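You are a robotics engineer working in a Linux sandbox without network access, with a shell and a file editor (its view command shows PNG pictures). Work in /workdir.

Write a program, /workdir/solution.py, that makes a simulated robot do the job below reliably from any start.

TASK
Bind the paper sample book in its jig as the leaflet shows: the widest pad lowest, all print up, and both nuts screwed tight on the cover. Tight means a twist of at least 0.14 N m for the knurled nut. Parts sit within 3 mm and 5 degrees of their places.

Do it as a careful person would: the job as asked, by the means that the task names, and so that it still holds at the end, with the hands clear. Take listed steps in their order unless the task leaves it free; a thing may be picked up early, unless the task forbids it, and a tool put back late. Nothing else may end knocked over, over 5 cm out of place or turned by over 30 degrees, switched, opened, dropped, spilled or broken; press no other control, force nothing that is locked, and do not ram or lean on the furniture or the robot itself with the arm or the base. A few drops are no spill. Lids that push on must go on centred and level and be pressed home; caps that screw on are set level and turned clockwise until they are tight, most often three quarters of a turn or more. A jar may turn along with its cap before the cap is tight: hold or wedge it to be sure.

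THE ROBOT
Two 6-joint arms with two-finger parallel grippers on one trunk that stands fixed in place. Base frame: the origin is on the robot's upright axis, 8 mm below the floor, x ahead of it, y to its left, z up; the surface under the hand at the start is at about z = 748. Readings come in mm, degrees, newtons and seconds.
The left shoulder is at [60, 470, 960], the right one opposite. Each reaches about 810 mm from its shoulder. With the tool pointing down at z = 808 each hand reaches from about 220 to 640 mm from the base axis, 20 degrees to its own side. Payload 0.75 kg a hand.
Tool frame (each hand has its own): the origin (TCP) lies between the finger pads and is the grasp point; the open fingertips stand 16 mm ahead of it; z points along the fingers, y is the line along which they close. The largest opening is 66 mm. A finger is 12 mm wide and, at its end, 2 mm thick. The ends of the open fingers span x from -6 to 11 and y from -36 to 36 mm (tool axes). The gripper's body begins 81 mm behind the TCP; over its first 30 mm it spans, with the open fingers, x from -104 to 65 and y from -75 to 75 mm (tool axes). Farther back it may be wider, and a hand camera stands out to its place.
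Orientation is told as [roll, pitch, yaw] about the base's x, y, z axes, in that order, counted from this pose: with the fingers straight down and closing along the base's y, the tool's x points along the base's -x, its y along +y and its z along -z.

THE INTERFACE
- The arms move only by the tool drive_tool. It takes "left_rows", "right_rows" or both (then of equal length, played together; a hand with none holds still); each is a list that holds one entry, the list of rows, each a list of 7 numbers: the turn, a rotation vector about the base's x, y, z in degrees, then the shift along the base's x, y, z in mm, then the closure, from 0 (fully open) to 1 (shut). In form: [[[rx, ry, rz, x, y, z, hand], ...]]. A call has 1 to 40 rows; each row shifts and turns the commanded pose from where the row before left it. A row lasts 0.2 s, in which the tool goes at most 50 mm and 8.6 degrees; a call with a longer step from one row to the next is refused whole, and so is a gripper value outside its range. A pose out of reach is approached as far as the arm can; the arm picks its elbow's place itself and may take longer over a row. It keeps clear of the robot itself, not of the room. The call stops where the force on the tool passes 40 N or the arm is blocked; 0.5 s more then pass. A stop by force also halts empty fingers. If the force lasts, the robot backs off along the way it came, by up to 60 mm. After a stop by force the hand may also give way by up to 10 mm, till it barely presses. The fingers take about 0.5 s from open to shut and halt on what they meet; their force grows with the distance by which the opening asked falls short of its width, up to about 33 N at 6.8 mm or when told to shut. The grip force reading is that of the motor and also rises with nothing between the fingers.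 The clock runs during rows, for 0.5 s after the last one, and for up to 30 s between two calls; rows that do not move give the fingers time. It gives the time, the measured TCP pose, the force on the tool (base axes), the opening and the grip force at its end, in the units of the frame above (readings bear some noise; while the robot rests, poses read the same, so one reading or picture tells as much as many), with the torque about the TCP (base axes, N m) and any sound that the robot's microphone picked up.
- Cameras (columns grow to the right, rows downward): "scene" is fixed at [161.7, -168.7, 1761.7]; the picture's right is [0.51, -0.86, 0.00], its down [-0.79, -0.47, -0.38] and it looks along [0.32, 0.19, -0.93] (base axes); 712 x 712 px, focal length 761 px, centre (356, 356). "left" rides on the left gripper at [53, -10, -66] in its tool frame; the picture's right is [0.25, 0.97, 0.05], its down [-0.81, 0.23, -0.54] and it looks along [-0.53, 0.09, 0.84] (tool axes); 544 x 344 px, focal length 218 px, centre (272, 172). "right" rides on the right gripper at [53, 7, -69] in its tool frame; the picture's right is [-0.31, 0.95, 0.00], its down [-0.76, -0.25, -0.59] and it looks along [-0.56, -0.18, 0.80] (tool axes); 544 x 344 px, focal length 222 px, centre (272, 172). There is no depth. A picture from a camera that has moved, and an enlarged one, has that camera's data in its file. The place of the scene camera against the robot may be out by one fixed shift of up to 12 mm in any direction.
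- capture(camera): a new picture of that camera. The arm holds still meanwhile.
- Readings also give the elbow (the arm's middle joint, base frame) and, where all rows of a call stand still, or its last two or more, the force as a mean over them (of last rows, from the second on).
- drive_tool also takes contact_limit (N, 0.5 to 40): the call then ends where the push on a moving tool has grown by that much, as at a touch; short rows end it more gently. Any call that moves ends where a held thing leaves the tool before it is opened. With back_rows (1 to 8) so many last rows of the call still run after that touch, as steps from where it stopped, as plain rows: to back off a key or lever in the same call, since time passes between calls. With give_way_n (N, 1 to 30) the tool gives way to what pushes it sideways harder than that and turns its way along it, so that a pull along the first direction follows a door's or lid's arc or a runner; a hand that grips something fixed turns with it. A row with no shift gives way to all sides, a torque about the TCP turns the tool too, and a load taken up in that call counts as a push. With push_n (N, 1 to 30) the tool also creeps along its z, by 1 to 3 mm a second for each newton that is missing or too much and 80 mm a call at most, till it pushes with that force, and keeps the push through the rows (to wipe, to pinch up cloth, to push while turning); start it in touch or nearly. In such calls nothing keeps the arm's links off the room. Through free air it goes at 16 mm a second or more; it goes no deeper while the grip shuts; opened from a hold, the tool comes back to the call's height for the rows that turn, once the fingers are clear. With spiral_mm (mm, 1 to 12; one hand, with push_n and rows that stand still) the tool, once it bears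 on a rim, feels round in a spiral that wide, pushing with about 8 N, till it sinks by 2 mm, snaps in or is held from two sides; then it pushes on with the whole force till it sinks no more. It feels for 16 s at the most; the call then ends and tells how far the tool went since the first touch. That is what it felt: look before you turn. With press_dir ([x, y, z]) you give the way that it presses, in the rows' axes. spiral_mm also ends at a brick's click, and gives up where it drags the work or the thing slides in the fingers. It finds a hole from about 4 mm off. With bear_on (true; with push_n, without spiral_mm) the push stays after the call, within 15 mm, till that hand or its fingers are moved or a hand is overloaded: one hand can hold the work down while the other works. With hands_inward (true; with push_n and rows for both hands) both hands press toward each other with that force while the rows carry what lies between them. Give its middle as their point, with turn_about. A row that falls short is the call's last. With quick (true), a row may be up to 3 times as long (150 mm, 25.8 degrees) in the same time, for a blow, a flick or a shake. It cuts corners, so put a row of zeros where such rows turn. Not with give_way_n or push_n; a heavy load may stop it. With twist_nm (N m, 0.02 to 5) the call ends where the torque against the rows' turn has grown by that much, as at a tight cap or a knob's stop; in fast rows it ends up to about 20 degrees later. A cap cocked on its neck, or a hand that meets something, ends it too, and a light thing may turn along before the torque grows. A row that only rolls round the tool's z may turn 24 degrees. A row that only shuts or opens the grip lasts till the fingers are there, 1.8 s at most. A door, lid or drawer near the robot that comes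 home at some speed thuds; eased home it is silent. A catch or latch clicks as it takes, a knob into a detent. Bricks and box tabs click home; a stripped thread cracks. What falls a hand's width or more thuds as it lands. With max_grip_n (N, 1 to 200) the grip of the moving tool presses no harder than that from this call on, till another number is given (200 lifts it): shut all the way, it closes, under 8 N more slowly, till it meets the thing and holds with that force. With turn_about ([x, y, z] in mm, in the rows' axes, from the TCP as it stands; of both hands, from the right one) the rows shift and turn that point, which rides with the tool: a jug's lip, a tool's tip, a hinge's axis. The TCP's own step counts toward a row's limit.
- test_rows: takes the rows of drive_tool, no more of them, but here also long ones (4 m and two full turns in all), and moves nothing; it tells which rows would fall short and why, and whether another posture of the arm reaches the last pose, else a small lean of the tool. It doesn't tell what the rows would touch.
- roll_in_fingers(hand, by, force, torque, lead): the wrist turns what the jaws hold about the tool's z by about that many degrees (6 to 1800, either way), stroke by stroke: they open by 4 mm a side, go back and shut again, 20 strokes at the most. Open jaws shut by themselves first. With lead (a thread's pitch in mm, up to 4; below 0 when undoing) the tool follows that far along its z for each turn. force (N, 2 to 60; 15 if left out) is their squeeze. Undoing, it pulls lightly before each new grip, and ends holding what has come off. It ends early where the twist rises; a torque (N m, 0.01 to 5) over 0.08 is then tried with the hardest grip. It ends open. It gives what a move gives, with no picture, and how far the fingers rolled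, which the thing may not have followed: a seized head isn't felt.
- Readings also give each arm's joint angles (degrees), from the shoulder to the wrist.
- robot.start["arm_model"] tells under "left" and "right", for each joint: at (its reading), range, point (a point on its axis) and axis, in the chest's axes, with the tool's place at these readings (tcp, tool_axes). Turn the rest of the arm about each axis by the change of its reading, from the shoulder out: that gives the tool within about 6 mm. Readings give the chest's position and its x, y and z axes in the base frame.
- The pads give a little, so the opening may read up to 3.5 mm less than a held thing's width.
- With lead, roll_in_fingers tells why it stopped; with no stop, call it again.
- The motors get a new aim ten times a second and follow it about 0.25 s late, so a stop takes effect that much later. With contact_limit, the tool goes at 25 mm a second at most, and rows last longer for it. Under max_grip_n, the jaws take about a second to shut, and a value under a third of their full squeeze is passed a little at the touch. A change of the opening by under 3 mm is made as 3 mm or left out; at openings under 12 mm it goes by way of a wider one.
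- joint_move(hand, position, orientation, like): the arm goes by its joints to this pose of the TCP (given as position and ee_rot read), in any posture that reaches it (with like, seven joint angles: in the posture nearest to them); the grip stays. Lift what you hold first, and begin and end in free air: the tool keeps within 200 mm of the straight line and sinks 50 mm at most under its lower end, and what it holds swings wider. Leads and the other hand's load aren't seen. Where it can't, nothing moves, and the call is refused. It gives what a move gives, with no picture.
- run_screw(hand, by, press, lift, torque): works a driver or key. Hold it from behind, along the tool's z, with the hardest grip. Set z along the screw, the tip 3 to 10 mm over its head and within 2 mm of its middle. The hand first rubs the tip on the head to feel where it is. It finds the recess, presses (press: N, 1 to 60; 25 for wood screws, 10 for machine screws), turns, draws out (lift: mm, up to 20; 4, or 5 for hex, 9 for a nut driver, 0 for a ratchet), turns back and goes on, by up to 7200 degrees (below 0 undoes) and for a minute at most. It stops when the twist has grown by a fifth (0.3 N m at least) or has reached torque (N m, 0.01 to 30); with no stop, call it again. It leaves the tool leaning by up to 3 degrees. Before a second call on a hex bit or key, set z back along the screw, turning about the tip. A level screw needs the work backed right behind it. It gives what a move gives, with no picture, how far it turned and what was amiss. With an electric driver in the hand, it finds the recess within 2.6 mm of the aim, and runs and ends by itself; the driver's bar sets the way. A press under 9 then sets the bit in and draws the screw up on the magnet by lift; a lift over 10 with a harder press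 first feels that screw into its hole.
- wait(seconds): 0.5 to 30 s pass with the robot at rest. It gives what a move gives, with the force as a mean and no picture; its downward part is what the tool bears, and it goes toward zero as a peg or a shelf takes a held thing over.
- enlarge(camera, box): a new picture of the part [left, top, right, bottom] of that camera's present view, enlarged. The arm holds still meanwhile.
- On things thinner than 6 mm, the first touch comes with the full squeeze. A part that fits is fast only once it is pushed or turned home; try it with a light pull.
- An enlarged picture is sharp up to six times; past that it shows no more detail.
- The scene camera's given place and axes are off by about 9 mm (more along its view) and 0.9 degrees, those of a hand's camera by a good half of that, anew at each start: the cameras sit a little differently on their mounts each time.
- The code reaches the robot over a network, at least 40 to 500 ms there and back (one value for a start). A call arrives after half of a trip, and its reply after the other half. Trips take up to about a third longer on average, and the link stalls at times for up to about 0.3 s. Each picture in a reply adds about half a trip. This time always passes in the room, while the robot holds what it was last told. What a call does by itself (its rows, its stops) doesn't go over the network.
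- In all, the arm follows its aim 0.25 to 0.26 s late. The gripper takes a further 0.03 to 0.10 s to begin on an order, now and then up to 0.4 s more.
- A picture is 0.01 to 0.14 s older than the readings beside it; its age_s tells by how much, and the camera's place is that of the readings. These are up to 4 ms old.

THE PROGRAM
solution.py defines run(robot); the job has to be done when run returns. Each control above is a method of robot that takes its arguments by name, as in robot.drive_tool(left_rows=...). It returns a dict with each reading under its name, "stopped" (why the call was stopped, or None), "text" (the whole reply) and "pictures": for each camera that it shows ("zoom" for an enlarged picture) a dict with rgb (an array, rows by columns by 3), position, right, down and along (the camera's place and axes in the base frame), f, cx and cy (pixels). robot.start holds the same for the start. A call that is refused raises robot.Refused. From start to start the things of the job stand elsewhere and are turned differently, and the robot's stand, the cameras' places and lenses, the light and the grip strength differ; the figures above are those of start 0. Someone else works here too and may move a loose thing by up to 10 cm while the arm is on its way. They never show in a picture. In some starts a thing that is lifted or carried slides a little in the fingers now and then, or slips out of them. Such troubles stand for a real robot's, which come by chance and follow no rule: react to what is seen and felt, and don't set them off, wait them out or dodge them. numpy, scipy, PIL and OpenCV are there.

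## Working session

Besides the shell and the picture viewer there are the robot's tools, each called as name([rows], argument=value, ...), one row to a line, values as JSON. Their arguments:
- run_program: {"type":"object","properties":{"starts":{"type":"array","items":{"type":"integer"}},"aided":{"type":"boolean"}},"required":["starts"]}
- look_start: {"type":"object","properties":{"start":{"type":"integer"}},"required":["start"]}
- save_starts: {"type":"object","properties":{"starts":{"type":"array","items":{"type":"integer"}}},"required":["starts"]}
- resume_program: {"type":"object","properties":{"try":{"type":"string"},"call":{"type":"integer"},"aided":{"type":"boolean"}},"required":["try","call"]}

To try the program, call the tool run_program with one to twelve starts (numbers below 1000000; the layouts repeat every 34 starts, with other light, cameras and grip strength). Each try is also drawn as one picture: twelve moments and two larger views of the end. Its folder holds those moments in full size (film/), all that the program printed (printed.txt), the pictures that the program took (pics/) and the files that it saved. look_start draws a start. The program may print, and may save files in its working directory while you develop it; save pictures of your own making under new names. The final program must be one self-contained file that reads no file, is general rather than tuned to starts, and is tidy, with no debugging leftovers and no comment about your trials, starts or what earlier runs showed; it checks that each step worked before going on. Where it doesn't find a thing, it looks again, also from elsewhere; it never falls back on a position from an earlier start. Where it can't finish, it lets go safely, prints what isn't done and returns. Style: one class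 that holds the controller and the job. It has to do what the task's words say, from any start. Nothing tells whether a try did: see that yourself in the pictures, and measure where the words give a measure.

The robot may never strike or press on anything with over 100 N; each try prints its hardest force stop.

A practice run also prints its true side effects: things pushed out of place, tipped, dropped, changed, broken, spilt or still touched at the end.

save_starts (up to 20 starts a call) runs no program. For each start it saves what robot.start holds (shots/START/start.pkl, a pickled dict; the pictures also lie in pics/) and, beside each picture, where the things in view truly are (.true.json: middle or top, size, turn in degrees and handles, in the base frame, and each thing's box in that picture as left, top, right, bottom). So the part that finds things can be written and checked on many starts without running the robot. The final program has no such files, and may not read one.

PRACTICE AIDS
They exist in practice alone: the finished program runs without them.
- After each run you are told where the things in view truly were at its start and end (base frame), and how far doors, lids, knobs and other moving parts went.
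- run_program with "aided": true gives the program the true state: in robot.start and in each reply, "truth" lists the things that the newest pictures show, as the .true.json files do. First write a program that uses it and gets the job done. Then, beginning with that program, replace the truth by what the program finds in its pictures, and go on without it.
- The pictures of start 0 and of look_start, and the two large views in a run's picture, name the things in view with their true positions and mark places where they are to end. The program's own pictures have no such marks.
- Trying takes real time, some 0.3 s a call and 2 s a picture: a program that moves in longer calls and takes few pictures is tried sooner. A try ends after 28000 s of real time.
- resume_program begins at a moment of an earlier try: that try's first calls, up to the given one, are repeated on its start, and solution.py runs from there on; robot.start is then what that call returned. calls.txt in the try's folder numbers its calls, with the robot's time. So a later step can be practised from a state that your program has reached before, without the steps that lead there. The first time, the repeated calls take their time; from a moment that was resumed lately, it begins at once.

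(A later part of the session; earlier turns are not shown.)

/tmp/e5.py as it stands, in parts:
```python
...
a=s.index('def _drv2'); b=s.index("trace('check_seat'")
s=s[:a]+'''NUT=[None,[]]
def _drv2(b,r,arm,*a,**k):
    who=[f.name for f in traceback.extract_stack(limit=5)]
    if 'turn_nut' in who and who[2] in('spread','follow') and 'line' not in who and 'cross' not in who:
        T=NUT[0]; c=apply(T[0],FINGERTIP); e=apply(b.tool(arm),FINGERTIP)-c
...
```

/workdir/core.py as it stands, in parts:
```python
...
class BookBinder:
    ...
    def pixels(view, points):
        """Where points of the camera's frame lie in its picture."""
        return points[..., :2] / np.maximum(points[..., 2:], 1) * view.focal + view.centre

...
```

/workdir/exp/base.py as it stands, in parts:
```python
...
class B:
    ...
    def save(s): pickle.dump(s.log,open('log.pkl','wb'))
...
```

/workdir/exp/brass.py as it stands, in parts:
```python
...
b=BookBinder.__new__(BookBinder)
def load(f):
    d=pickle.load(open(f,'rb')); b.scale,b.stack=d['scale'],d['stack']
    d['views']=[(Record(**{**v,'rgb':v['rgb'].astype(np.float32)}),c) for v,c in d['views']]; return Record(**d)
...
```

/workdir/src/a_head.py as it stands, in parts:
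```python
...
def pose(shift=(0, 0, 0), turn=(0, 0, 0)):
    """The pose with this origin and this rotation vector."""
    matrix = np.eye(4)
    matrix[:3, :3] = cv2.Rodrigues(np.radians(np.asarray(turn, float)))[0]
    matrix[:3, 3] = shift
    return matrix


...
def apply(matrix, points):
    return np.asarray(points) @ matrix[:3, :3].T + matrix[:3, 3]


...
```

```bash
cd /workdir && cat src/g_bind.py src/h_job.py src/dev.txt
```

```text
    # ---- Binding ----

    def post_edges(self, eye, posts):
        """The outlines of the posts' upper ends against what lies behind them, in the board's frame."""
        groups = []
        for x in posts:
            foot, top = grid((x,), (POST_Y,), (POST_TOP - 6, POST_TOP - 0.85)) * self.scale
            ring = self.circle_edges(top, POST_RADIUS * self.scale, -3.5, 24, -Z, eye)
            groups.append(ring[ring[:, 3, 2] == top[2]])
            out = unit(np.cross(Z, eye - foot)) * POST_RADIUS * self.scale
            groups += [edge(foot + side, top + side, 1.4 * side, 8) for side in (-out, out)]
        return groups

    def seat(self, kind, post=0.0):
        """Where a part belongs on the stack, or a nut on its post."""
        return self.jig @ pose(np.array([post, POST_Y, self.stack]) * self.scale - self.holes(kind).mean(0))

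    def sight_posts(self, arm, seat):
        """Corrects a seat by where the hand that holds the thing for it sees the posts."""
        kind = arm.held.kind
        aside = -24 * X if kind == "brass" else -36 * Y
        self.travel(arm, seat @ pose(aside + Z * ((POST_TOP - self.stack) * self.scale + 26)) @ inv(arm.held.pose), CARRY_HEIGHT)
        posts = np.sign(apply(inv(self.jig) @ seat, self.holes(kind))[:, 0]) * POST_X
        views = [self.look(arm, apply(self.jig, grid((x,), (POST_Y,), (POST_TOP - 3,)) * self.scale), 28) for x in posts]
        found = self.fit(partial(self.post_edges, posts=posts), self.jig, (1.5, 1.5, 0.4, 0.01, 0.01, 0.5),
                         [(view, self.camera(view)) for view in views], (3, 2, 1, 0.6))
        return found.pose @ inv(self.jig) @ seat if found.share > 0.5 else seat

    def view_book(self, arm, points):
        """Looks at these points of the book from two sides."""
        arm.closure, views = 0.0, []
        for _ in range(2):
            self.visit(arm, apply(self.jig @ pose(15 * Z), self.outline("wood")), 215, unlike=views)
            self.sight_jig(self.look(arm, apply(self.jig, self.outline("wood"))), self.jig, (3, 1.5, 1), 0.6)
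            views.append(self.look(arm, points, 8))
        return [(view, self.camera(view)) for view in views]

    def engage(self, arm, seat):
        """Lowers the held thing over the posts, as far as it goes unturned, unless it is lost on the way."""
        kind, seat = arm.held.kind, self.sight_posts(arm, seat)
        tips = (POST_TOP - self.stack) * self.scale
        blocked, misses = False, 0
        while self.holds(arm):
            self.measure_held(arm)
            height = apply(inv(seat) @ self.tool(arm) @ arm.held.pose, self.holes(kind))[:, 2].max()
            if height < {"brass": tips - 1.8, "dark": 1.8 + misses / 5}.get(kind, 3.5):
                return
            misses += blocked
            if misses > 12:
                raise RuntimeError(f"the {NAMES[kind]} does not go over the posts")
            goal = seat @ pose(apply(turned(Z, 137.5 * misses), X * 0.35 * np.sqrt(misses))) @ inv(arm.held.pose)
            if blocked:
                self.line(arm, pose(Z * (tips + 24 if height > tips - 4 else height + 7)) @ goal)
            if height > tips - 4:
                self.line(arm, pose(Z * (tips + 15)) @ goal)
            blocked = self.lower(arm, pose(Z * max(min(height, tips + 1) - 7, -1)) @ goal) > 0.5

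    def put_on(self, kind, post=0.0):
        """Puts a thing over the posts; gives its pose as seen afterwards."""
        for _ in range(5):
            arm, seat = self.fetch(kind, self.seat(kind, post))
            self.engage(arm, seat)
            self.let_go(arm)
            found = self.check_seat(arm, kind, post)
            if found is not None:
                return found
        raise RuntimeError(f"the {NAMES[kind]} does not stay on the posts")

    def check_seat(self, arm, kind, post=0.0):
        """The pose of a thing on the posts, or None if it is not there."""
        seat = self.seat(kind, post) @ pose(Z * 3 * (kind == "brass"))
        views = self.view_book(arm, apply(seat, self.outline(kind)))
        found = self.fit(self.model(kind), seat, np.multiply(self.freedom(kind), (2, 2, 4, 3, 3, 2)), views, (5, 3, 2, 1))
        if found.share > 0.5 and (np.abs(to_vector(inv(seat) @ found.pose)) < (2.5, 2.5, 5, 8, 8, 3)).all():
            return found.pose
        return None

    def add(self, kind):
        """Puts a pad or the cover on the stack."""
        self.put_on(kind)
        self.stack += SIZES[kind][2]

    # ---- Screwing ----

    def longest_stroke(self, seat):
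        """The arm that can turn a nut farthest in one grip, and its tool's poses in the nut's seat, clockwise."""
        choices = []
        for arm, lean in product(self.arms, range(0, 41, 5)):
            grasp = self.grasp("brass", 0, -lean, 0)
            hold = np.array([turned(Z, -yaw) @ grasp for yaw in range(0, 720, YAW_STEP)])
            easy = [self.strain(arm, tool) < 1 and min(self.clearance(apply(tool, BODY))) > 15
                    for tool in seat @ pose(10 * Z) @ hold]
            choices += [(len(hold[run]) * YAW_STEP - lean, arm, hold[run])
                        for run in ndimage.find_objects(ndimage.label(easy)[0]) if len(hold[run]) >= 10]
        if not choices:
            raise RuntimeError("a post cannot be reached")
        return max(choices, key=lambda choice: choice[0])[1:]

    def straddle(self, arm, tool):
        """Sets the open fingers on both sides of a nut on its post; tells whether they got there."""
        arm.closure = 1 - (SIZES["brass"][1] * self.scale + 14) / FULL_OPENING
        for _ in range(4):
            self.travel(arm, pose(24 * Z) @ tool)
            self.line(arm, pose(13 * Z) @ tool)
            if -4 < self.lower(arm, pose(0.5 * Z) @ tool, 3.5) < 1 and norm((self.tool(arm) - tool)[:2, 3]) < 2.2:
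                return True
        return False

    def turn_nut(self, arm, tools, step, limit=np.inf):
        """Grips a nut and leads it through these poses of the tool, so many at a time; gives the twists.

        It ends early where the twist passes the limit or the fingers slide off their place.
        """
        if not self.straddle(arm, tools[0]):
            return []
        opening, twists = arm.opening, []
        self.spread(arm, 0)
        shift = Z * (self.tool(arm) - tools[0])[2, 3]
        for part in np.split(tools, range(step + 1, len(tools), step)) if self.holds(arm, "brass") else ():
            free = self.follow(arm, [self.solve(arm, pose(shift) @ tool) for tool in part], PRESS)
            twists.append(-arm.torque / part[-1][2, 2])
            drift = (self.tool(arm) - part[-1])[:3, 3]
            shift[:2] -= drift[:2] / 2
            if not (free and twists[-1] < limit and norm(drift[:2]) < 4.5 and -7 < drift[2] < shift[2] + 2.5
                    and self.holds(arm, "brass")):
                break
        self.relax(arm)
        self.spread(arm, opening)
        return twists

    def fasten(self, post):
        """Sets a nut on a post, runs it down in long strokes and tightens it in short ones."""
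        nut = self.put_on("brass", post)
        arm, hold = self.longest_stroke(self.seat("brass", post))
        short, twists, firm = hold[min(len(hold) // 2 - 1, len(hold) - 10):][:10], [], 0
        for _ in range(14):
            place = self.seat("brass", post)
            place[:3, 3], height = nut[:3, 3], nut[2, 3] - place[2, 3]
            if firm >= FIRM_READINGS and height < 1.5:
                return
            for _ in range(5):
                if max(twists, default=0) > SEATING_TWIST:
                    twists = self.turn_nut(arm, place @ short, 1)
                    firm += sum(twist > FIRM_TWIST for twist in twists) * (height < 1.5)
                else:
                    step = 9 if height > 1.3 else 3
                    twists = self.turn_nut(arm, place @ hold, step, SEATING_TWIST)
                    down = np.clip(height, 0, PITCH * min(len(twists) * step, len(hold)) * YAW_STEP / 360)
                    place, height = pose(-Z * down) @ place, height - down
                if not twists or firm >= FIRM_READINGS:
                    break
            self.line(arm, pose(40 * Z) @ self.tool(arm))
            nut = self.check_seat(arm, "brass", post)
            if nut is None:
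                raise RuntimeError("a nut is no longer in its place")
        raise RuntimeError("a nut does not get tight")

    # ---- The job ----

    def prepare(self):
        for arm in self.arms:
            self.calibrate(arm)
        self.survey()

    def withdraw(self):
        """Lays down what a hand still holds and takes both hands out of the way."""
        for arm in sorted(self.arms, key=lambda arm: arm.parked):
            if arm.held:
                kind, grasp = arm.held.kind, inv(arm.held.pose)
                places = [self.effort(arm, kind, grasp, place) for place in self.free_places(kind)]
                self.lay_down(arm, min(places, key=lambda choice: choice[0])[1])
            self.park(arm)

    def bind(self):
        steps = [("finding the jig and the leaflet", self.prepare)]
        steps += [(f"adding the {NAMES[kind]}", partial(self.add, kind)) for kind in SIZES if kind != "brass"]
        steps += [(f"fastening the {side} nut", partial(self.fasten, post))
                  for side, post in (("left", -POST_X), ("right", POST_X))]
        try:
            while steps:
                steps[0][1]()
                del steps[0]
            print("The book is bound and both nuts are tight.")
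        except (RuntimeError, self.robot.Refused) as trouble:
            print(f"Stopped: {trouble}. Not done: {', '.join(name for name, _ in steps)}.")
        try:
            self.withdraw()
        except (ValueError, self.robot.Refused) as trouble:
            print(f"The hands are not clear: {trouble}.")


def run(robot):
    BookBinder(robot).bind()


# ======== practice only ========
import pickle, time, traceback
from PIL import Image
np.set_printoptions(precision=2,suppress=True,linewidth=220)
REC=[]; LOG=[None]
def strip(r): return {**r,'pictures':{c:{k:v for k,v in p.items() if k!='rgb'} for c,p in r['pictures'].items()}}
def log(*a): print(*a,file=LOG[0],flush=True)
class Spy:
    def __init__(s,robot):
        s.r=robot; s.start=robot.start; s.Refused=robot.Refused; s.n=0; s.truth={}; s.last=robot.start; s.note(robot.start)
    def note(s,r):
        for t in r.get('truth') or []:
            s.truth[(t['name'],t['size'][1]) if t['name']!='knurled nut' else (t['name'],round(t['centre'][0]/30),round(t['centre'][1]/30))]=t
    def __getattr__(s,n):
        def f(**k):
            r=getattr(s.r,n)(**k); s.n+=1; s.note(r); REC.append((n,k,strip(r)))
            if 'left_position' in r:
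                s.last=r
                x=[l for l in r['text'].split('\n') if l and not l.startswith(('left_','right_','chest','clock','left joints','right joints','stops so far','stopped in'))]
                if x or r['stopped']: log('   !!',s.n,n,r['stopped'],x)
            return r
        return f
def P(b,*a): log('[%d %.0fs]'%(b.robot.n,b.robot.last['clock']),*a)
_fit=BookBinder.fit; NF=[0]
def overlay(b,model,place,views,name,reach,colour=None):
    ims=[]
    for v,c in views:
        im=cv2.resize((v.rgb*np.where(v.free>0,1,.7)[...,None]+np.where(v.free>0,0,40)[...,None]*np.array([1,0,0])).astype(np.uint8),None,fx=2,fy=2,interpolation=cv2.INTER_CUBIC); L=inv(c)@place
        for S in filter(len,model(inv(L)[:3,3])):
            m=b.match_edges(v,L,S,reach,colour)
            for Q,col in((b.pixels(v,apply(L,S[:,3])),(255,0,255)),(b.pixels(v,apply(L,S[:,0])),(255,0,0)),(m[m[:,7]>0,3:5],(0,255,0))):
                for p in Q:
                    if np.abs(p).max()<3000: cv2.circle(im,(int((p[0]*2+.5)*16),int((p[1]*2+.5)*16)),22,col,-1,cv2.LINE_AA,4)
        ims.append(im)
    Image.fromarray(np.hstack(ims)).save(name,quality=88)
def fit(b,model,guess,doubt,views,reaches,start=None,colour=None):
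    r=_fit(b,model,guess,doubt,views,reaches,start,colour); NF[0]+=1
    who=[f.name for f in traceback.extract_stack(limit=4)[:-1] if f.name not in('<genexpr>','g')][-1]
    kind='post' if who=='sight_posts' else 'brass' if getattr(model,'__name__','')=='nut' else None
    if kind: pickle.dump(dict(kind=kind,who=who,posts=getattr(model,'keywords',None),scale=b.scale,stack=b.stack,guess=guess,doubt=doubt,reaches=reaches,start=start,result=r.pose,truth=b.robot.truth,
        views=[(dict(rgb=v.rgb.astype(np.uint8),free=v.free,focal=v.focal,centre=v.centre),c) for v,c in views]),open('d%04d_%s.pkl'%(b.robot.n,who),'wb'))
    if who not in QUIET or r.share<.65:
        overlay(b,model,r.pose,views,'f%04d_%d_%s.jpg'%(b.robot.n,NF[0],who),reaches[-1],colour)
        P(b,'  fit',NF[0],who,'share %.2f hits %d'%(r.share,r.hits),'moved',to_vector(inv(guess)@r.pose))
    return r
QUIET={'sight_jig','find_fingers'}
BookBinder.fit=fit
def savemap(b,name):
    M=inv(np.array([[1,.5,1/3],[-1,.5,1/3],[0,-1,1/3]])); im=np.exp((np.where(b.map>8,-9,b.map)+[-.13,-.22,4.75])@M)-6; im[b.map[...,0]>8]=(255,0,255)
    im=np.ascontiguousarray(np.clip(im,0,255).astype(np.uint8)); im=cv2.resize(im,None,fx=2,fy=2)
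    px=lambda Q:(((Q[:,:2]-MAP_ORIGIN)/MAP_CELL*2+.5)[:,::-1]).astype(np.int32)
    if b.leaflet: cv2.polylines(im,[px(apply(b.leaflet.pose,[[-b.leaflet.width/2,0,0],[b.leaflet.width/2,0,0]]))],False,(255,255,255),2)
    for k in SIZES:
        f=b.spot(k,count=4 if k=='brass' else 2); log('   ',k,[(round(float(s),2),T[:2,3].round().tolist()) for s,T in f])
        for s,T in f[:2 if k=='brass' else 1]: cv2.polylines(im,[px(apply(T,np.array([[-1,-1,0],[1,-1,0],[1,1,0],[-1,1,0]])*SIZES[k]*b.scale/2))],True,(255,0,0),1)
    Image.fromarray(im[::-1,::-1]).save(name)
_survey=BookBinder.survey
def survey(b,*a,**k):
    _survey(b,*a,**k); P(b,'survey; leaflet',to_vector(b.leaflet.pose),b.leaflet.width); savemap(b,'map%04d.png'%b.robot.n)
BookBinder.survey=survey
def report(b):
    P(b,'jig',to_vector(b.jig),'len %.2f table %.1f'%(b.scale*160,b.table))
    for a in b.arms:
        E=[]
        for s in b.sightings:
            if s.arm is a:
                T=s.jig.copy(); T[:3,3]*=b.scale/s.scale; E.append(to_vector(inv(b.jig)@b.camera(s)@T))
        log('   ',a.name,len(E),'off',a.offsets,'base',to_vector(a.base),'mount',to_vector(inv(a.finger_fit)@a.mount_error),'rms',np.sqrt(np.mean(np.square(E),0)) if E else '')
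def dump(b):
    pickle.dump({k:v for k,v in b.__dict__.items() if k!='robot'},open('state%04d.pkl'%b.robot.n,'wb'))
def restore(b,f):
    b.__dict__.update(pickle.load(open(f,'rb')))
def run(robot):
    LOG[0]=open('log.txt','w'); REC.append(('start',{},robot.start))
    t=time.process_time()
    if 'RESUME' in globals():
        b=BookBinder.__new__(BookBinder); b.robot=Spy(robot); b.robot.n=RESUME[1]; b.robot.last={'clock':0}
        restore(b,'/workdir/runs/%s/state%04d.pkl'%RESUME)
    else: b=BookBinder(Spy(robot))
    try: main(b)
    except Exception as e: traceback.print_exc(file=LOG[0]); print('EXC',repr(e))
    pickle.dump(REC,open('rec.pkl','wb'))
    P(b,'end cpu %.0f'%(time.process_time()-t))
def trace(name,before=None,after=None):
    f=getattr(BookBinder,name)
    def g(b,*a,**k):
        if before: before(b,*a,**k)
        r=f(b,*a,**k)
        if after: after(b,r,*a,**k)
        return r
    setattr(BookBinder,name,g)
SEAT=[None]
def gdesc(G): return 'lean %.0f e %.0f flip %d'%(np.degrees(np.arcsin(G[2,0])),apply(G,FINGERTIP)[0],G[0,0]<0)
trace('plan',after=lambda b,r,kind,place,seat:P(b,'PLAN',kind,to_vector(place),r.take.arm.name,gdesc(r.take.grasp),'cost %.2f'%r.cost,'direct' if r.direct else to_vector(r.goal)))
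trace('pick',after=lambda b,r,kind,take:P(b,'PICK',kind,r,take.arm.opening,to_vector(take.grasp@take.arm.held.pose) if r else ''))
trace('engage',before=lambda b,arm,seat:SEAT.__setitem__(0,seat),after=lambda b,r,arm,seat:P(b,'ENGAGED',r))
trace('let_go',before=lambda b,arm:SEAT.__setitem__(0,None))
def _drv(b,r,arm,*a,**k):
    if SEAT[0] is not None and arm.held:
        H=apply(inv(SEAT[0])@b.tool(arm)@arm.held.pose,b.holes(arm.held.kind))-b.holes(arm.held.kind)-Z*(POST_TOP-b.stack)*b.scale
        P(b,'     holes',H.ravel(),'lag2 %.2f Fz %.1f'%((arm.joints-arm.command)[1],b.robot.last[arm.name+'_force'][2]),traceback.extract_stack(limit=4)[0].name)
trace('drive',after=_drv)

def nuts(b): return [(t['centre'],t['yaw']) for t in b.robot.last.get('truth') or [] if t['name']=='knurled nut']
NUT=[None,[]]
def _drv2(b,r,arm,*a,**k):
    who=[f.name for f in traceback.extract_stack(limit=5)]
    if 'turn_nut' in who and (who[2]=='follow' or who[2]=='spread' and not len(a[0])) and 'line' not in who and 'cross' not in who and 'straddle' not in who:
        T=NUT[0]; c=apply(T[0],FINGERTIP); e=apply(b.tool(arm),FINGERTIP)-c
        NUT[1].append('[%.1f %.1f %.1f F%.0f T%.2f]'%(*e,arm.force,arm.torque))
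trace('drive',after=_drv2)
def _t0(b,arm,tools,*a): NUT[:]=tools,[]
trace('turn_nut',before=_t0,after=lambda b,r,arm,tools,step,*a:P(b,'TURN',arm.name[0],'lean %.0f n %d step %d'%(np.degrees(np.arccos(-tools[0][2,2]*.999999)),len(tools),step),'T',*['%.0f'%(100*t) for t in r],'|',*NUT[1]))
trace('check_seat',after=lambda b,r,arm,kind,post=0.:P(b,'SEAT',kind,None if r is None else to_vector(inv(b.seat(kind,post))@r)))
trace('prepare',after=lambda b,r:(report(b),dump(b)))
trace('add',after=lambda b,r,k:(P(b,'ADDED',k),dump(b)))
trace('fasten',after=lambda b,r,k:(P(b,'FASTENED',k),dump(b)))
trace('withdraw',before=lambda b:(P(b,'WITHDRAW'),dump(b)))
```

```bash
cd /workdir && cat exp/brass.py; ls -t exp | head; ls runs/033_start1/ | head -80 | tr '\n' ' '; cat ed.py; cat summ.py; cat eng.py
```

```text
import sys,pickle,glob; sys.path.insert(0,'/workdir')
import solution as S; from solution import *; from mont import mont
b=BookBinder.__new__(BookBinder)
def load(f):
    d=pickle.load(open(f,'rb')); b.scale,b.stack=d['scale'],d['stack']
    d['views']=[(Record(**{**v,'rgb':v['rgb'].astype(np.float32)}),c) for v,c in d['views']]; return Record(**d)
if __name__=='__main__':
    for f in sorted(glob.glob('/workdir/runs/02[89]*/d*.pkl')):
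        d=load(f); v,c=d.views[0]
        if d.kind=='brass':
            p=b.sample(v.rgb,b.pixels(v,apply(inv(c)@d.result,b.model('brass')(Z*100)[0][:48,2])));p=p[np.argsort(p[:,0])]; print(f[14:],p[[4,24,43]].round().tolist())
body2.py
body.py
m6.py
jit2.py
jit.py
remap.py
m5.py
wall.py
tints.py
brass.py
calls.txt d0104_sight_posts.pkl d0194_sight_posts.pkl d0267_sight_posts.pkl d0334_sight_posts.pkl d0397_sight_posts.pkl d0477_measure.pkl d0480_pick.pkl d0482_pick.pkl d0492_measure_held.pkl d0495_sight_posts.pkl d0496_measure_held.pkl d0506_measure_held.pkl d0519_measure_held.pkl d0531_measure_held.pkl d0540_measure_held.pkl d0552_measure_held.pkl d0564_measure_held.pkl d0577_measure_held.pkl d0590_measure_held.pkl d0602_measure_held.pkl d0614_measure_held.pkl d0624_measure_held.pkl d0635_measure_held.pkl d0648_measure_held.pkl d0650_measure_held.pkl f0087_19_measure.jpg f0087_20_measure.jpg f0087_21_measure.jpg f0087_22_measure.jpg f0087_23_measure.jpg f0087_24_measure.jpg f0090_25_pick.jpg f0092_26_pick.jpg f0101_27_measure_held.jpg f0101_28_measure_held.jpg f0104_29_sight_posts.jpg f0105_30_measure_held.jpg f0105_31_measure_held.jpg f0114_32_measure_held.jpg f0114_33_measure_held.jpg f0117_34_measure_held.jpg f0117_35_measure_held.jpg f0126_36_measure_held.jpg f0126_37_measure_held.jpg f0136_38_measure_held.jpg f0136_39_measure_held.jpg f0144_40_measure_held.jpg f0144_41_measure_held.jpg f0148_42_measure_held.jpg f0148_43_measure_held.jpg f0153_44_measure_held.jpg f0153_45_measure_held.jpg f0157_46_measure_held.jpg f0157_47_measure_held.jpg f0162_48_measure_held.jpg f0162_49_measure_held.jpg f0171_52_check_seat.jpg f0177_53_measure.jpg f0177_54_measure.jpg f0177_55_measure.jpg f0177_56_measure.jpg f0177_57_measure.jpg f0177_58_measure.jpg f0180_59_pick.jpg f0182_60_pick.jpg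 f0191_61_measure_held.jpg f0191_62_measure_held.jpg f0194_63_sight_posts.jpg f0195_64_measure_held.jpg f0195_65_measure_held.jpg f0205_66_measure_held.jpg f0205_67_measure_held.jpg f0209_68_measure_held.jpg f0209_69_measure_held.jpg f0219_70_measure_held.jpg f0219_71_measure_held.jpg f0228_72_measure_held.jpg f0228_73_measure_held.jpg f0230_74_measure_held.jpg import glob
def rep(old,new,n=1):
    hit=[f for f in glob.glob('/workdir/src/*') if old in open(f).read()]
    assert len(hit)==1 and (n is None or open(hit[0]).read().count(old)==n),(old,hit)
    s=open(hit[0]).read(); open(hit[0],'w').write(s.replace(old,new))
def fn(name,new):
    "replace a whole method (with decorators) by new text"
    import re
    for f in glob.glob('/workdir/src/*.py'):
        s=open(f).read(); m=re.search(r'(    @\w+\n)?    def '+name+r'\(.*?\n(?=\n*(    @|    def |    # ----|def |\Z))',s,re.S) if False else None
        L=s.split('\n'); i=[k for k,l in enumerate(L) if l.startswith('    def '+name+'(')]
        if not i: continue
        a=i[0]; b=a+1
        if L[a-1].startswith('    @'): a-=1
        while b<len(L) and (L[b]=='' or L[b].startswith('     ')): b+=1
        tail=L[b:] or ['']
        open(f,'w').write('\n'.join(L[:a]+(new.strip('\n').split('\n')+[''] if new.strip() else [])+([''] if tail[0].startswith('def') else [])+tail)); return
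    raise KeyError(name)
"""summ.py NNN : one line of events per run"""
import sys,glob,re
for d in sorted(glob.glob('/workdir/runs/%s_*'%sys.argv[1]),key=lambda d:int(d.split('start')[1])):
    try: L=open(d+'/log.txt').read().split('\n')
    except OSError: print(d,'no log'); continue
    o=[]; n0=0; turns=0; bad=0; pk=[]
    for l in L:
        m=re.match(r'\[(\d+) (\d+)s\] +(\w+)(.*)',l)
        if '!!' in l: o.append('!!'+l.split()[1])
        if 'Error' in l: o.append(l[:60])
        if not m: continue
        n,w,r=int(m[1]),m[3],m[4].split()
        if w=='PLAN': o.append('| '+r[0][:2]+' '+re.search(r'(left|right) lean (\S+)',l).expand(r'\1')[0]+re.search(r'lean (\S+)',l)[1]+('' if 'direct' in l else '*'))
        if w=='PICK':
            n0=n
            if r[1]=='False': o.append('MISS@%d'%n)
        if w=='ENGAGED': o.append('e%d'%(n-n0))
        if w=='SEAT' and r[1]=='None': o.append('NOSEAT@%d'%n)
        if w=='survey' and len(o): o.append('SURVEY@%d'%n)
        if w=='TURN':
            turns+=1; T=[int(x) for x in l.split(' T ')[1].split('|')[0].split()] if ' T ' in l else []; bad+=not T; pk+=T
        if w=='FASTENED': o.append('t%d/%d pk%d OK'%(turns,bad,sorted(pk)[-3])); turns=bad=0; pk=[]
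    print(d.split('start')[1],*o,*(['t%d/%d'%(turns,bad)] if turns else []),L[-2][:14])
"""eng.py kind runs : compact trace of the descents"""
import sys,glob,re,numpy as np
for d in sys.argv[2:]:
    on=False
    for l in open(d+'/log.txt'):
        if 'PICK '+sys.argv[1]+' True' in l: on=True; o=[d.split('start')[1]+'@'+l.split()[0][1:]]
        if not on: continue
        if 'holes' in l:
            H=np.array(l[l.rfind('[')+1:l.rfind(']')].split(),float).reshape(-1,3).mean(0)
            if H[2]<3 and 'lower' in l: o.append('%.1f,%.1f,%.1f'%tuple(H)+('F%.0f'%float(l.split()[-2]) if float(l.split()[-2])>4 else ''))
            elif 'follow' in l and o[-1]!='^': o.append('^')
        elif 'sight_posts' in l: o.append('post'+l.split('share ')[1][:4])
        elif 'measure_held' in l and int(l.split('fit ')[1].split()[0])%2: o.append('m%.1f'%float(l[l.rfind('[')+1:].split()[2]))
        elif 'SEAT' in l or 'WITHDRAW' in l: print(*o,l.split('] ',1)[1][:32].strip()); on=False
```

```bash
cd /workdir && python3 eng.py brass runs/033_* | cut -c1-900; cat > exp/showb.py <<'E'
import sys; sys.path.insert(0,'/workdir/exp')
from brass import *
from PIL import Image
T=[]
for r in sorted(glob.glob('/workdir/runs/033_*')):
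    F=sorted(glob.glob(r+'/d*.pkl'))
    h=[f for f in F if 'measure_held' in f]
    if not h: continue
    p=[f for f in F if 'sight_posts' in f and f>h[0]][:1]
    for f in h[:1]+p:
        d=load(f); v,c=d.views[0]
        P=d.result@pose(Z*10) if d.kind=='brass' else d.result@pose(np.array([d.posts['posts'][0],17,54])*d.scale)
        q=apply(inv(c),P[:3,3]); u=b.pixels(v,q); R=v.focal/q[2]*(17 if d.kind=='brass' else 9)
        T.append(cv2.resize(cv2.getRectSubPix(v.rgb,(int(2*R),int(2*R)),tuple(map(float,u))),(240,240),interpolation=cv2.INTER_CUBIC))
T+=[T[0]*0]*(-len(T)%6)
Image.fromarray(np.clip(np.vstack([np.hstack(T[i:i+6]) for i in range(0,len(T),6)]),0,255).astype(np.uint8)).save('/workdir/pics/a.png')
E
python3 exp/showb.py
```

```text
1@492 ^ post0.34 m1.0 ^ -0.9,-1.9,2.2 3.7,-0.7,1.8 3.3,-0.6,1.1F7 3.5,-0.4,1.1F6 3.7,-0.5,0.9F10 m0.3 ^ -0.4,0.6,2.4 -1.0,0.4,-0.5 -0.4,0.8,-0.8 0.1,0.6,-1.2F6 1.0,0.6,-1.5F9 m0.8 ^ m0.5 ^ m-2.0 ^ m-2.2 ^ m-1.0 ^ m-1.7 ^ m-2.3 ^ m-2.9 ^ m-2.3 ^ -9.2,-4.4,1.2 -5.1,-3.0,-0.2F4 -4.1,-3.3,-0.4F6 -3.8,-3.3,-0.6F5 -4.6,-4.1,-1.3 -4.6,-4.2,-1.6F10 m1.8 ^ m-3.7 ^ -0.6,5.1,2.7F6 -1.5,5.8,2.4 m3.0 WITHDRAW
10@493 ^ post0.55 m-0.0 ^ 0.8,-1.2,1.6 0.9,-1.2,-1.1 0.6,-0.0,-3.8 0.5,0.1,-4.0F5 0.4,0.2,-4.2F8 m0.5 SEAT brass [ 0.41  0.14  4.39  0
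11@466 ^ post0.55 m-0.5 ^ 1.6,-0.3,0.4 1.4,0.0,-0.1 1.6,-0.1,-0.3F7 1.8,-0.2,-0.3F9 m0.4 ^ -0.4,-0.4,-0.1 -0.3,-0.1,-3.1 -0.1,-0.1,-3.2F5 0.0,-0.1,-3.3F9 m0.4 SEAT brass [ 0.5  -0.41  5.29 -0
12@508 ^ post0.55 m-0.8 ^ -0.1,-2.1,0.7 2.1,-0.9,0.6 2.0,-0.4,-0.2 1.2,0.1,-3.4 1.8,0.7,-4.0F9 m0.4 SEAT brass [ 1.3   1.09  4.48 -0
13@499 ^ post0.66 m-0.2 ^ 1.5,0.1,0.9 0.9,-0.6,-2.2 0.9,-0.6,-2.3 1.5,-1.0,-2.4F6 1.6,-1.4,-2.4F8 m-0.5 SEAT brass [-0.68  0.99  5.37  0
14@602 ^ post0.48 m-0.9 ^ 0.1,0.4,-1.6 0.1,0.6,-1.6F4 0.2,0.3,-1.7F8 m0.1 ^ 0.0,0.1,1.4 0.2,-0.2,-0.8 0.6,0.0,-1.6F5 0.8,0.1,-1.6F8 m-0.4 SEAT brass None
14@681 ^ post0.54 m0.3 ^ 2.6,0.9,2.9 3.7,2.0,2.6 3.0,1.3,0.7F6 2.9,1.6,0.5F11 m-0.2 ^ -2.2,0.0,1.5 -2.0,0.2,0.6 -0.6,1.4,-3.1 -0.2,1.6,-3.4F4 -0.1,1.5,-3.7F9 m0.7 SEAT brass [ 0.68  1.13  4.48  0
16@452 ^ post0.62 m-0.0 ^ 0.0,0.8,2.1 0.3,-0.6,0.9 -0.1,-0.4,-0.5F5 -0.0,0.5,-3.0 0.0,0.6,-3.0F6 0.6,0.4,-3.1F7 0.8,0.2,-3.2F9 m-0.5 SEAT brass [-1.14  0.54  4.78 -0
17@482 ^ post0.54 m0.1 ^ 1.9,-1.4,0.5 2.4,-0.7,-0.1 2.8,-0.3,-0.2F7 3.1,-0.2,-0.2F9 m0.3 ^ 0.5,-0.7,0.8 0.0,-1.1,-2.3 0.4,-0.6,-3.3F4 0.8,-0.3,-3.4F8 m0.2 SEAT brass [ 0.93  0.59  4.31  3
2@471 ^ post0.52 m0.5 ^ 1.1,0.0,-2.1 1.2,-0.0,-2.2F5 2.1,0.0,-2.5F7 3.4,-0.1,-2.3F13 m0.3 SEAT brass [ 1.13  1.07  5.08  0
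33@495 ^ post0.62 m-0.2 ^ 0.6,-1.3,2.1 2.1,-0.7,1.2 2.8,-0.5,1.4 3.1,-0.6,-1.2F6 3.1,-0.5,-1.3F4 3.0,-0.6,-1.3F6 0.7,-1.0,-5.1F5 0.7,-1.0,-5.1F5 0.8,-1.0,-5.0F7 1.4,-0.7,-5.3F10 m1.0 SEAT brass [ 0.22  0.95  4.14 -0
4@544 ^ post0.59 m0.1 ^ 0.1,1.0,-0.6 -0.2,0.4,-2.6 0.1,1.1,-2.7F5 0.5,1.5,-2.8F9 m0.9 SEAT brass [ 0.53  0.44  4.92 -0
```

View /workdir/pics/a.png

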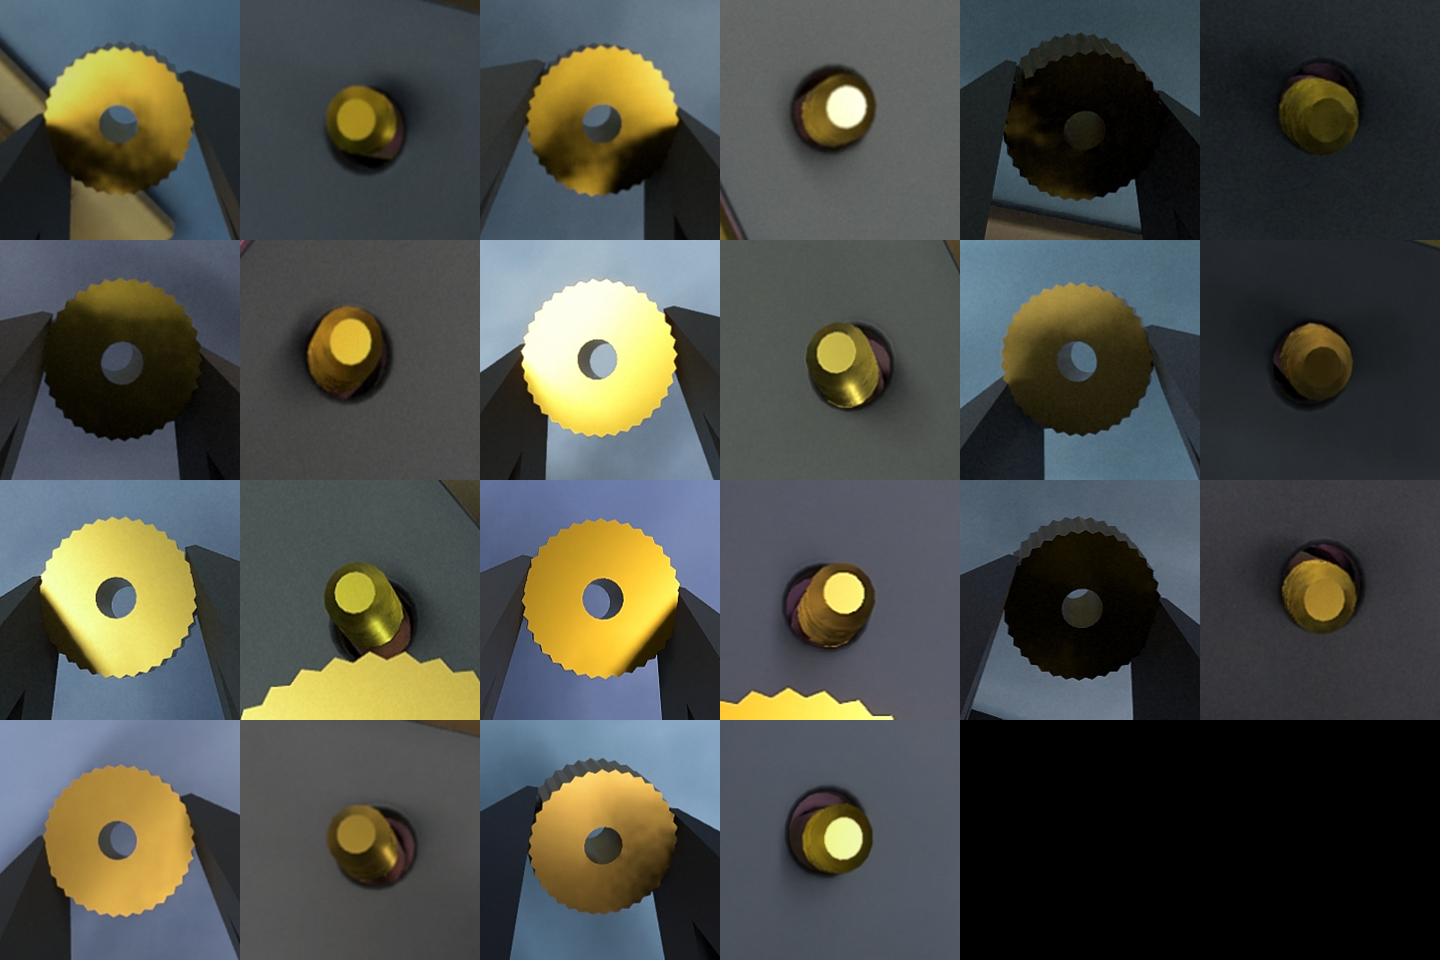

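```bash
cd /workdir && for r in 1 10 11 12 13 14 16 17 2 33 4; do echo "== $r"; awk '/PLAN brass/{on=1} on&&/(fit [0-9]+ (pick|measure_held|sight_posts|measure) )|PICK/{print} /ENGAGED/{on=0}' runs/033_start$r/log.txt | sed -E 's/ +/ /g; s/fit [0-9]+ //; s/ [0-9]+s\]/]/' | awk '{k=$1$2; if(k!=p) print; p=k}' | head -9 | cut -c1-110; done
```

```text
== 1
[480] pick share 1.00 hits 75 moved [-0.09 -0.25 0.25 -0.69 -0.65 0. ]
[482] pick share 0.96 hits 72 moved [-0.15 -0.1 0.16 0.02 0.07 0. ]
[492] measure_held share 0.82 hits 47 moved [-0.39 0.62 -0.04 1.5 0.43 0. ]
[492] PICK brass True 19.2 [ 0.48 0.62 -0.88 1.49 0.41 -0.28]
[495] sight_posts share 0.34 hits 10 moved [ 0.68 0.07 0.03 0. 0. -0.06]
[496] measure_held share 0.69 hits 40 moved [ 0.13 -0.15 0.98 -0.08 0.57 0. ]
[506] measure_held share 0.50 hits 29 moved [-0.3 -0.08 0.29 -0.45 1.25 0. ]
[519] measure_held share 0.50 hits 28 moved [ 0.87 0.08 0.84 0.72 -3.17 -0. ]
[531] measure_held share 0.50 hits 27 moved [ 0.98 0.23 0.52 1.35 -4.34 -0.03]
== 10
[482] pick share 0.88 hits 67 moved [ 0.51 -0.41 -0.88 0.92 -1.54 0. ]
[484] pick share 0.92 hits 69 moved [ 0.07 -0.13 -0.56 -0.11 -0.29 0. ]
[493] measure_held share 0.84 hits 46 moved [ 0.04 -0.05 0.79 -0.14 0.11 0. ]
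[493] PICK brass True 19.0 [ 0.09 -0.05 2.26 -0.11 -0.01 0.38]
[495] sight_posts share 0.55 hits 16 moved [-0.61 -0.09 -0.16 -0. -0. 0.03]
[496] measure_held share 0.95 hits 53 moved [-0.05 0.03 -0.04 0.38 0.28 -0. ]
[506] measure_held share 0.87 hits 48 moved [ 0.26 0.54 0.53 1.95 -1. 0. ]
== 11
[455] pick share 0.92 hits 68 moved [ 0.33 -0.14 -0.87 0.56 0.11 0. ]
[457] pick share 0.85 hits 61 moved [-0.47 0.14 0.22 0.05 0.15 0. ]
[466] measure_held share 0.70 hits 30 moved [ 0.5 -0.15 0.82 0.12 -0.85 -0. ]
[466] PICK brass True 20.4 [-0.55 -0.15 2.14 0.23 0.02 0.1 ]
[468] sight_posts share 0.55 hits 16 moved [-0.65 -0.28 0.09 -0. 0. 0.03]
[469] measure_held share 0.86 hits 37 moved [-0.16 -0.19 -0.45 -0.14 -0.05 -0. ]
[480] measure_held share 0.73 hits 32 moved [ 0.35 -0.08 0.41 -0.9 -0.87 -0. ]
[491] measure_held share 0.37 hits 16 moved [ 0.7 0.04 0.38 -0.29 -2.68 -0. ]
== 12
[497] pick share 0.95 hits 72 moved [-0.12 0.32 -0.39 0.24 -0.47 -0. ]
[499] pick share 0.78 hits 59 moved [-0.14 0.46 -0.23 0.12 0.25 -0. ]
[508] measure_held share 0.60 hits 35 moved [ 0.53 0.13 1.26 -0.92 0.1 0. ]
[508] PICK brass True 20.7 [ 0.69 0.14 3.51 -1.03 0.28 0.51]
[511] sight_posts share 0.55 hits 16 moved [ 0.97 0. 0.04 -0. 0. -0.06]
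[512] measure_held share 0.71 hits 41 moved [-0.09 0. -0.76 0.39 -0.04 -0. ]
[523] measure_held share 0.67 hits 38 moved [ 0.72 0.45 0.41 1.56 -2.65 -0. ]
== 13
[488] pick share 1.00 hits 76 moved [-0.04 -0.38 -0.24 -0.05 -0.07 0. ]
[490] pick share 1.00 hits 76 moved [ 0.19 -0.05 -0.27 0.04 -0.03 -0. ]
[499] measure_held share 0.91 hits 51 moved [-0.67 0.05 0.72 -0.08 0.79 -0. ]
[499] PICK brass True 19.9 [-1.05 0.06 2.85 -0.7 0.99 0. ]
[501] sight_posts share 0.66 hits 19 moved [-0.73 1.08 0.2 0. 0. -0.08]
[502] measure_held share 0.84 hits 47 moved [-0.02 0.02 -0.21 0.03 0.02 -0. ]
[513] measure_held share 0.75 hits 42 moved [-0.52 0.12 -0.47 0.76 0.58 0. ]
== 14
[566] pick share 0.97 hits 74 moved [-0.04 -0.08 0.09 -0.18 -0.37 -0. ]
[568] pick share 0.87 hits 65 moved [ 0.38 0.35 -0.63 0.14 0.24 -0. ]
[576] measure_held share 0.67 hits 41 moved [ 0.15 0.2 1. 0.64 -0.54 -0. ]
[576] PICK brass True 19.1 [ 3.2 0.2 3.21 0.82 -0.93 -0.21]
[578] measure_held share 0.70 hits 42 moved [-0.03 0.05 -0.29 -0.05 0.29 0. ]
[588] measure share 0.98 hits 139 moved [ 0.13 -0.67 0.3 -0.15 0.77 0. ]
[592] pick share 0.99 hits 72 moved [-0.16 0.16 0.14 0.38 0.23 0. ]
[594] pick share 0.96 hits 65 moved [ 0.11 -0.22 -0.37 -0.21 -0.02 0. ]
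[602] measure_held share 0.71 hits 32 moved [-0.12 -0.57 -0.36 -0.98 1.15 0. ]
== 16
[441] pick share 1.00 hits 75 moved [-0.16 0.1 -0.41 -0.45 0.33 -0. ]
[443] pick share 0.89 hits 68 moved [-0.01 -0.16 0.17 -0.1 0.05 0. ]
[452] measure_held share 0.84 hits 48 moved [-0.31 -0.22 0.86 0.58 0.12 0. ]
[452] PICK brass True 20.3 [-1.43 -0.21 0.6 0.35 -0.03 -0.22]
[454] sight_posts share 0.62 hits 18 moved [ 0.08 -0.32 0.12 0. 0. 0.03]
[455] measure_held share 0.84 hits 48 moved [-0.01 0. -0.03 -0. 0.05 0. ]
[467] measure_held share 0.68 hits 39 moved [ 0.68 0.23 -0.52 0.66 -2.55 -0. ]
== 17
[472] pick share 0.96 hits 73 moved [-0.39 -0.02 0.08 -0.08 -0.35 -0. ]
[474] pick share 0.95 hits 72 moved [ 0.05 0.1 0.15 -0.03 0.03 0. ]
[482] measure_held share 0.86 hits 49 moved [-0.15 -0.02 -0.6 -0.42 -0.03 0. ]
[482] PICK brass True 20.0 [ 0.14 -0.01 0.44 -0.02 -0.13 0.12]
[484] sight_posts share 0.54 hits 15 moved [ 0.75 -0.54 0.16 0. 0. 0.02]
[485] measure_held share 0.86 hits 50 moved [-0.04 0.03 0.14 0.02 0.1 0. ]
[496] measure_held share 0.90 hits 52 moved [-0.25 -0. 0.3 -0.03 1.07 0. ]
[507] measure_held share 0.84 hits 47 moved [-0.54 0.73 0.11 2.92 2.43 -0. ]
== 2
[460] pick share 0.69 hits 51 moved [-0.33 -0.18 -0.34 0.25 -0.4 -0. ]
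[462] pick share 0.63 hits 46 moved [-0.14 -0.19 0.01 0.01 -0.16 0. ]
[471] measure_held share 0.86 hits 43 moved [ 0.62 -0.25 1.22 -0.62 -1.46 0. ]
[471] PICK brass True 20.0 [ 1.29 -0.25 -1.98 -0.38 -1.34 0.28]
[473] sight_posts share 0.52 hits 15 moved [ 0.68 0.45 0.03 -0. 0. -0.1 ]
[474] measure_held share 0.78 hits 39 moved [ 0.21 0.34 0.48 1.05 -0.15 0. ]
[485] measure_held share 0.60 hits 30 moved [ 0.06 -0.09 0.32 -0.73 -0.39 0. ]
== 33
[461] pick share 0.81 hits 61 moved [-0.31 -0.02 -0.35 0.16 0.04 -0. ]
[463] pick share 0.72 hits 54 moved [-0.07 0.29 0.43 -0.16 0.79 0. ]
[473] PICK brass False 33.0 
[482] measure share 0.99 hits 138 moved [-0.35 0.08 0.1 0.49 0.68 0. ]
[485] pick share 1.00 hits 75 moved [ 0.08 -0.16 0.5 0.05 -0.6 -0. ]
[487] pick share 0.99 hits 75 moved [ 0.12 -0.02 -0.19 -0.11 -0.1 -0. ]
[495] measure_held share 0.93 hits 53 moved [ 0.08 0.08 -0.42 0.62 -0.04 0. ]
[495] PICK brass True 19.5 [0.29 0.08 0.45 0.58 0.12 0.13]
[497] sight_posts share 0.62 hits 18 moved [ 0.39 0.64 0.02 -0. 0. -0.07]
== 4
[516] pick share 0.79 hits 59 moved [-0.25 0.38 0.61 0.5 -0.04 0. ]
[518] pick share 0.60 hits 44 moved [ 0.03 -0.32 -0.46 0.03 0.12 0. ]
[525] PICK brass False 32.0 
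[530] measure share 1.00 hits 141 moved [-0.31 0.94 0. 0.02 -0.34 -0. ]
[534] pick share 0.97 hits 72 moved [ 0.6 -0.33 -0.38 -0.12 -0.07 -0. ]
[536] pick share 0.99 hits 72 moved [ 0.12 -0.08 0.26 -0.1 -0.11 -0. ]
[544] measure_held share 0.89 hits 40 moved [-0.9 -0.06 0.13 -0.25 0.36 0. ]
[544] PICK brass True 18.8 [-0.58 -0.19 0.71 -0.28 0.6 0.17]
[546] sight_posts share 0.59 hits 17 moved [ 0.46 0.7 0.05 -0. 0. -0.12]
```

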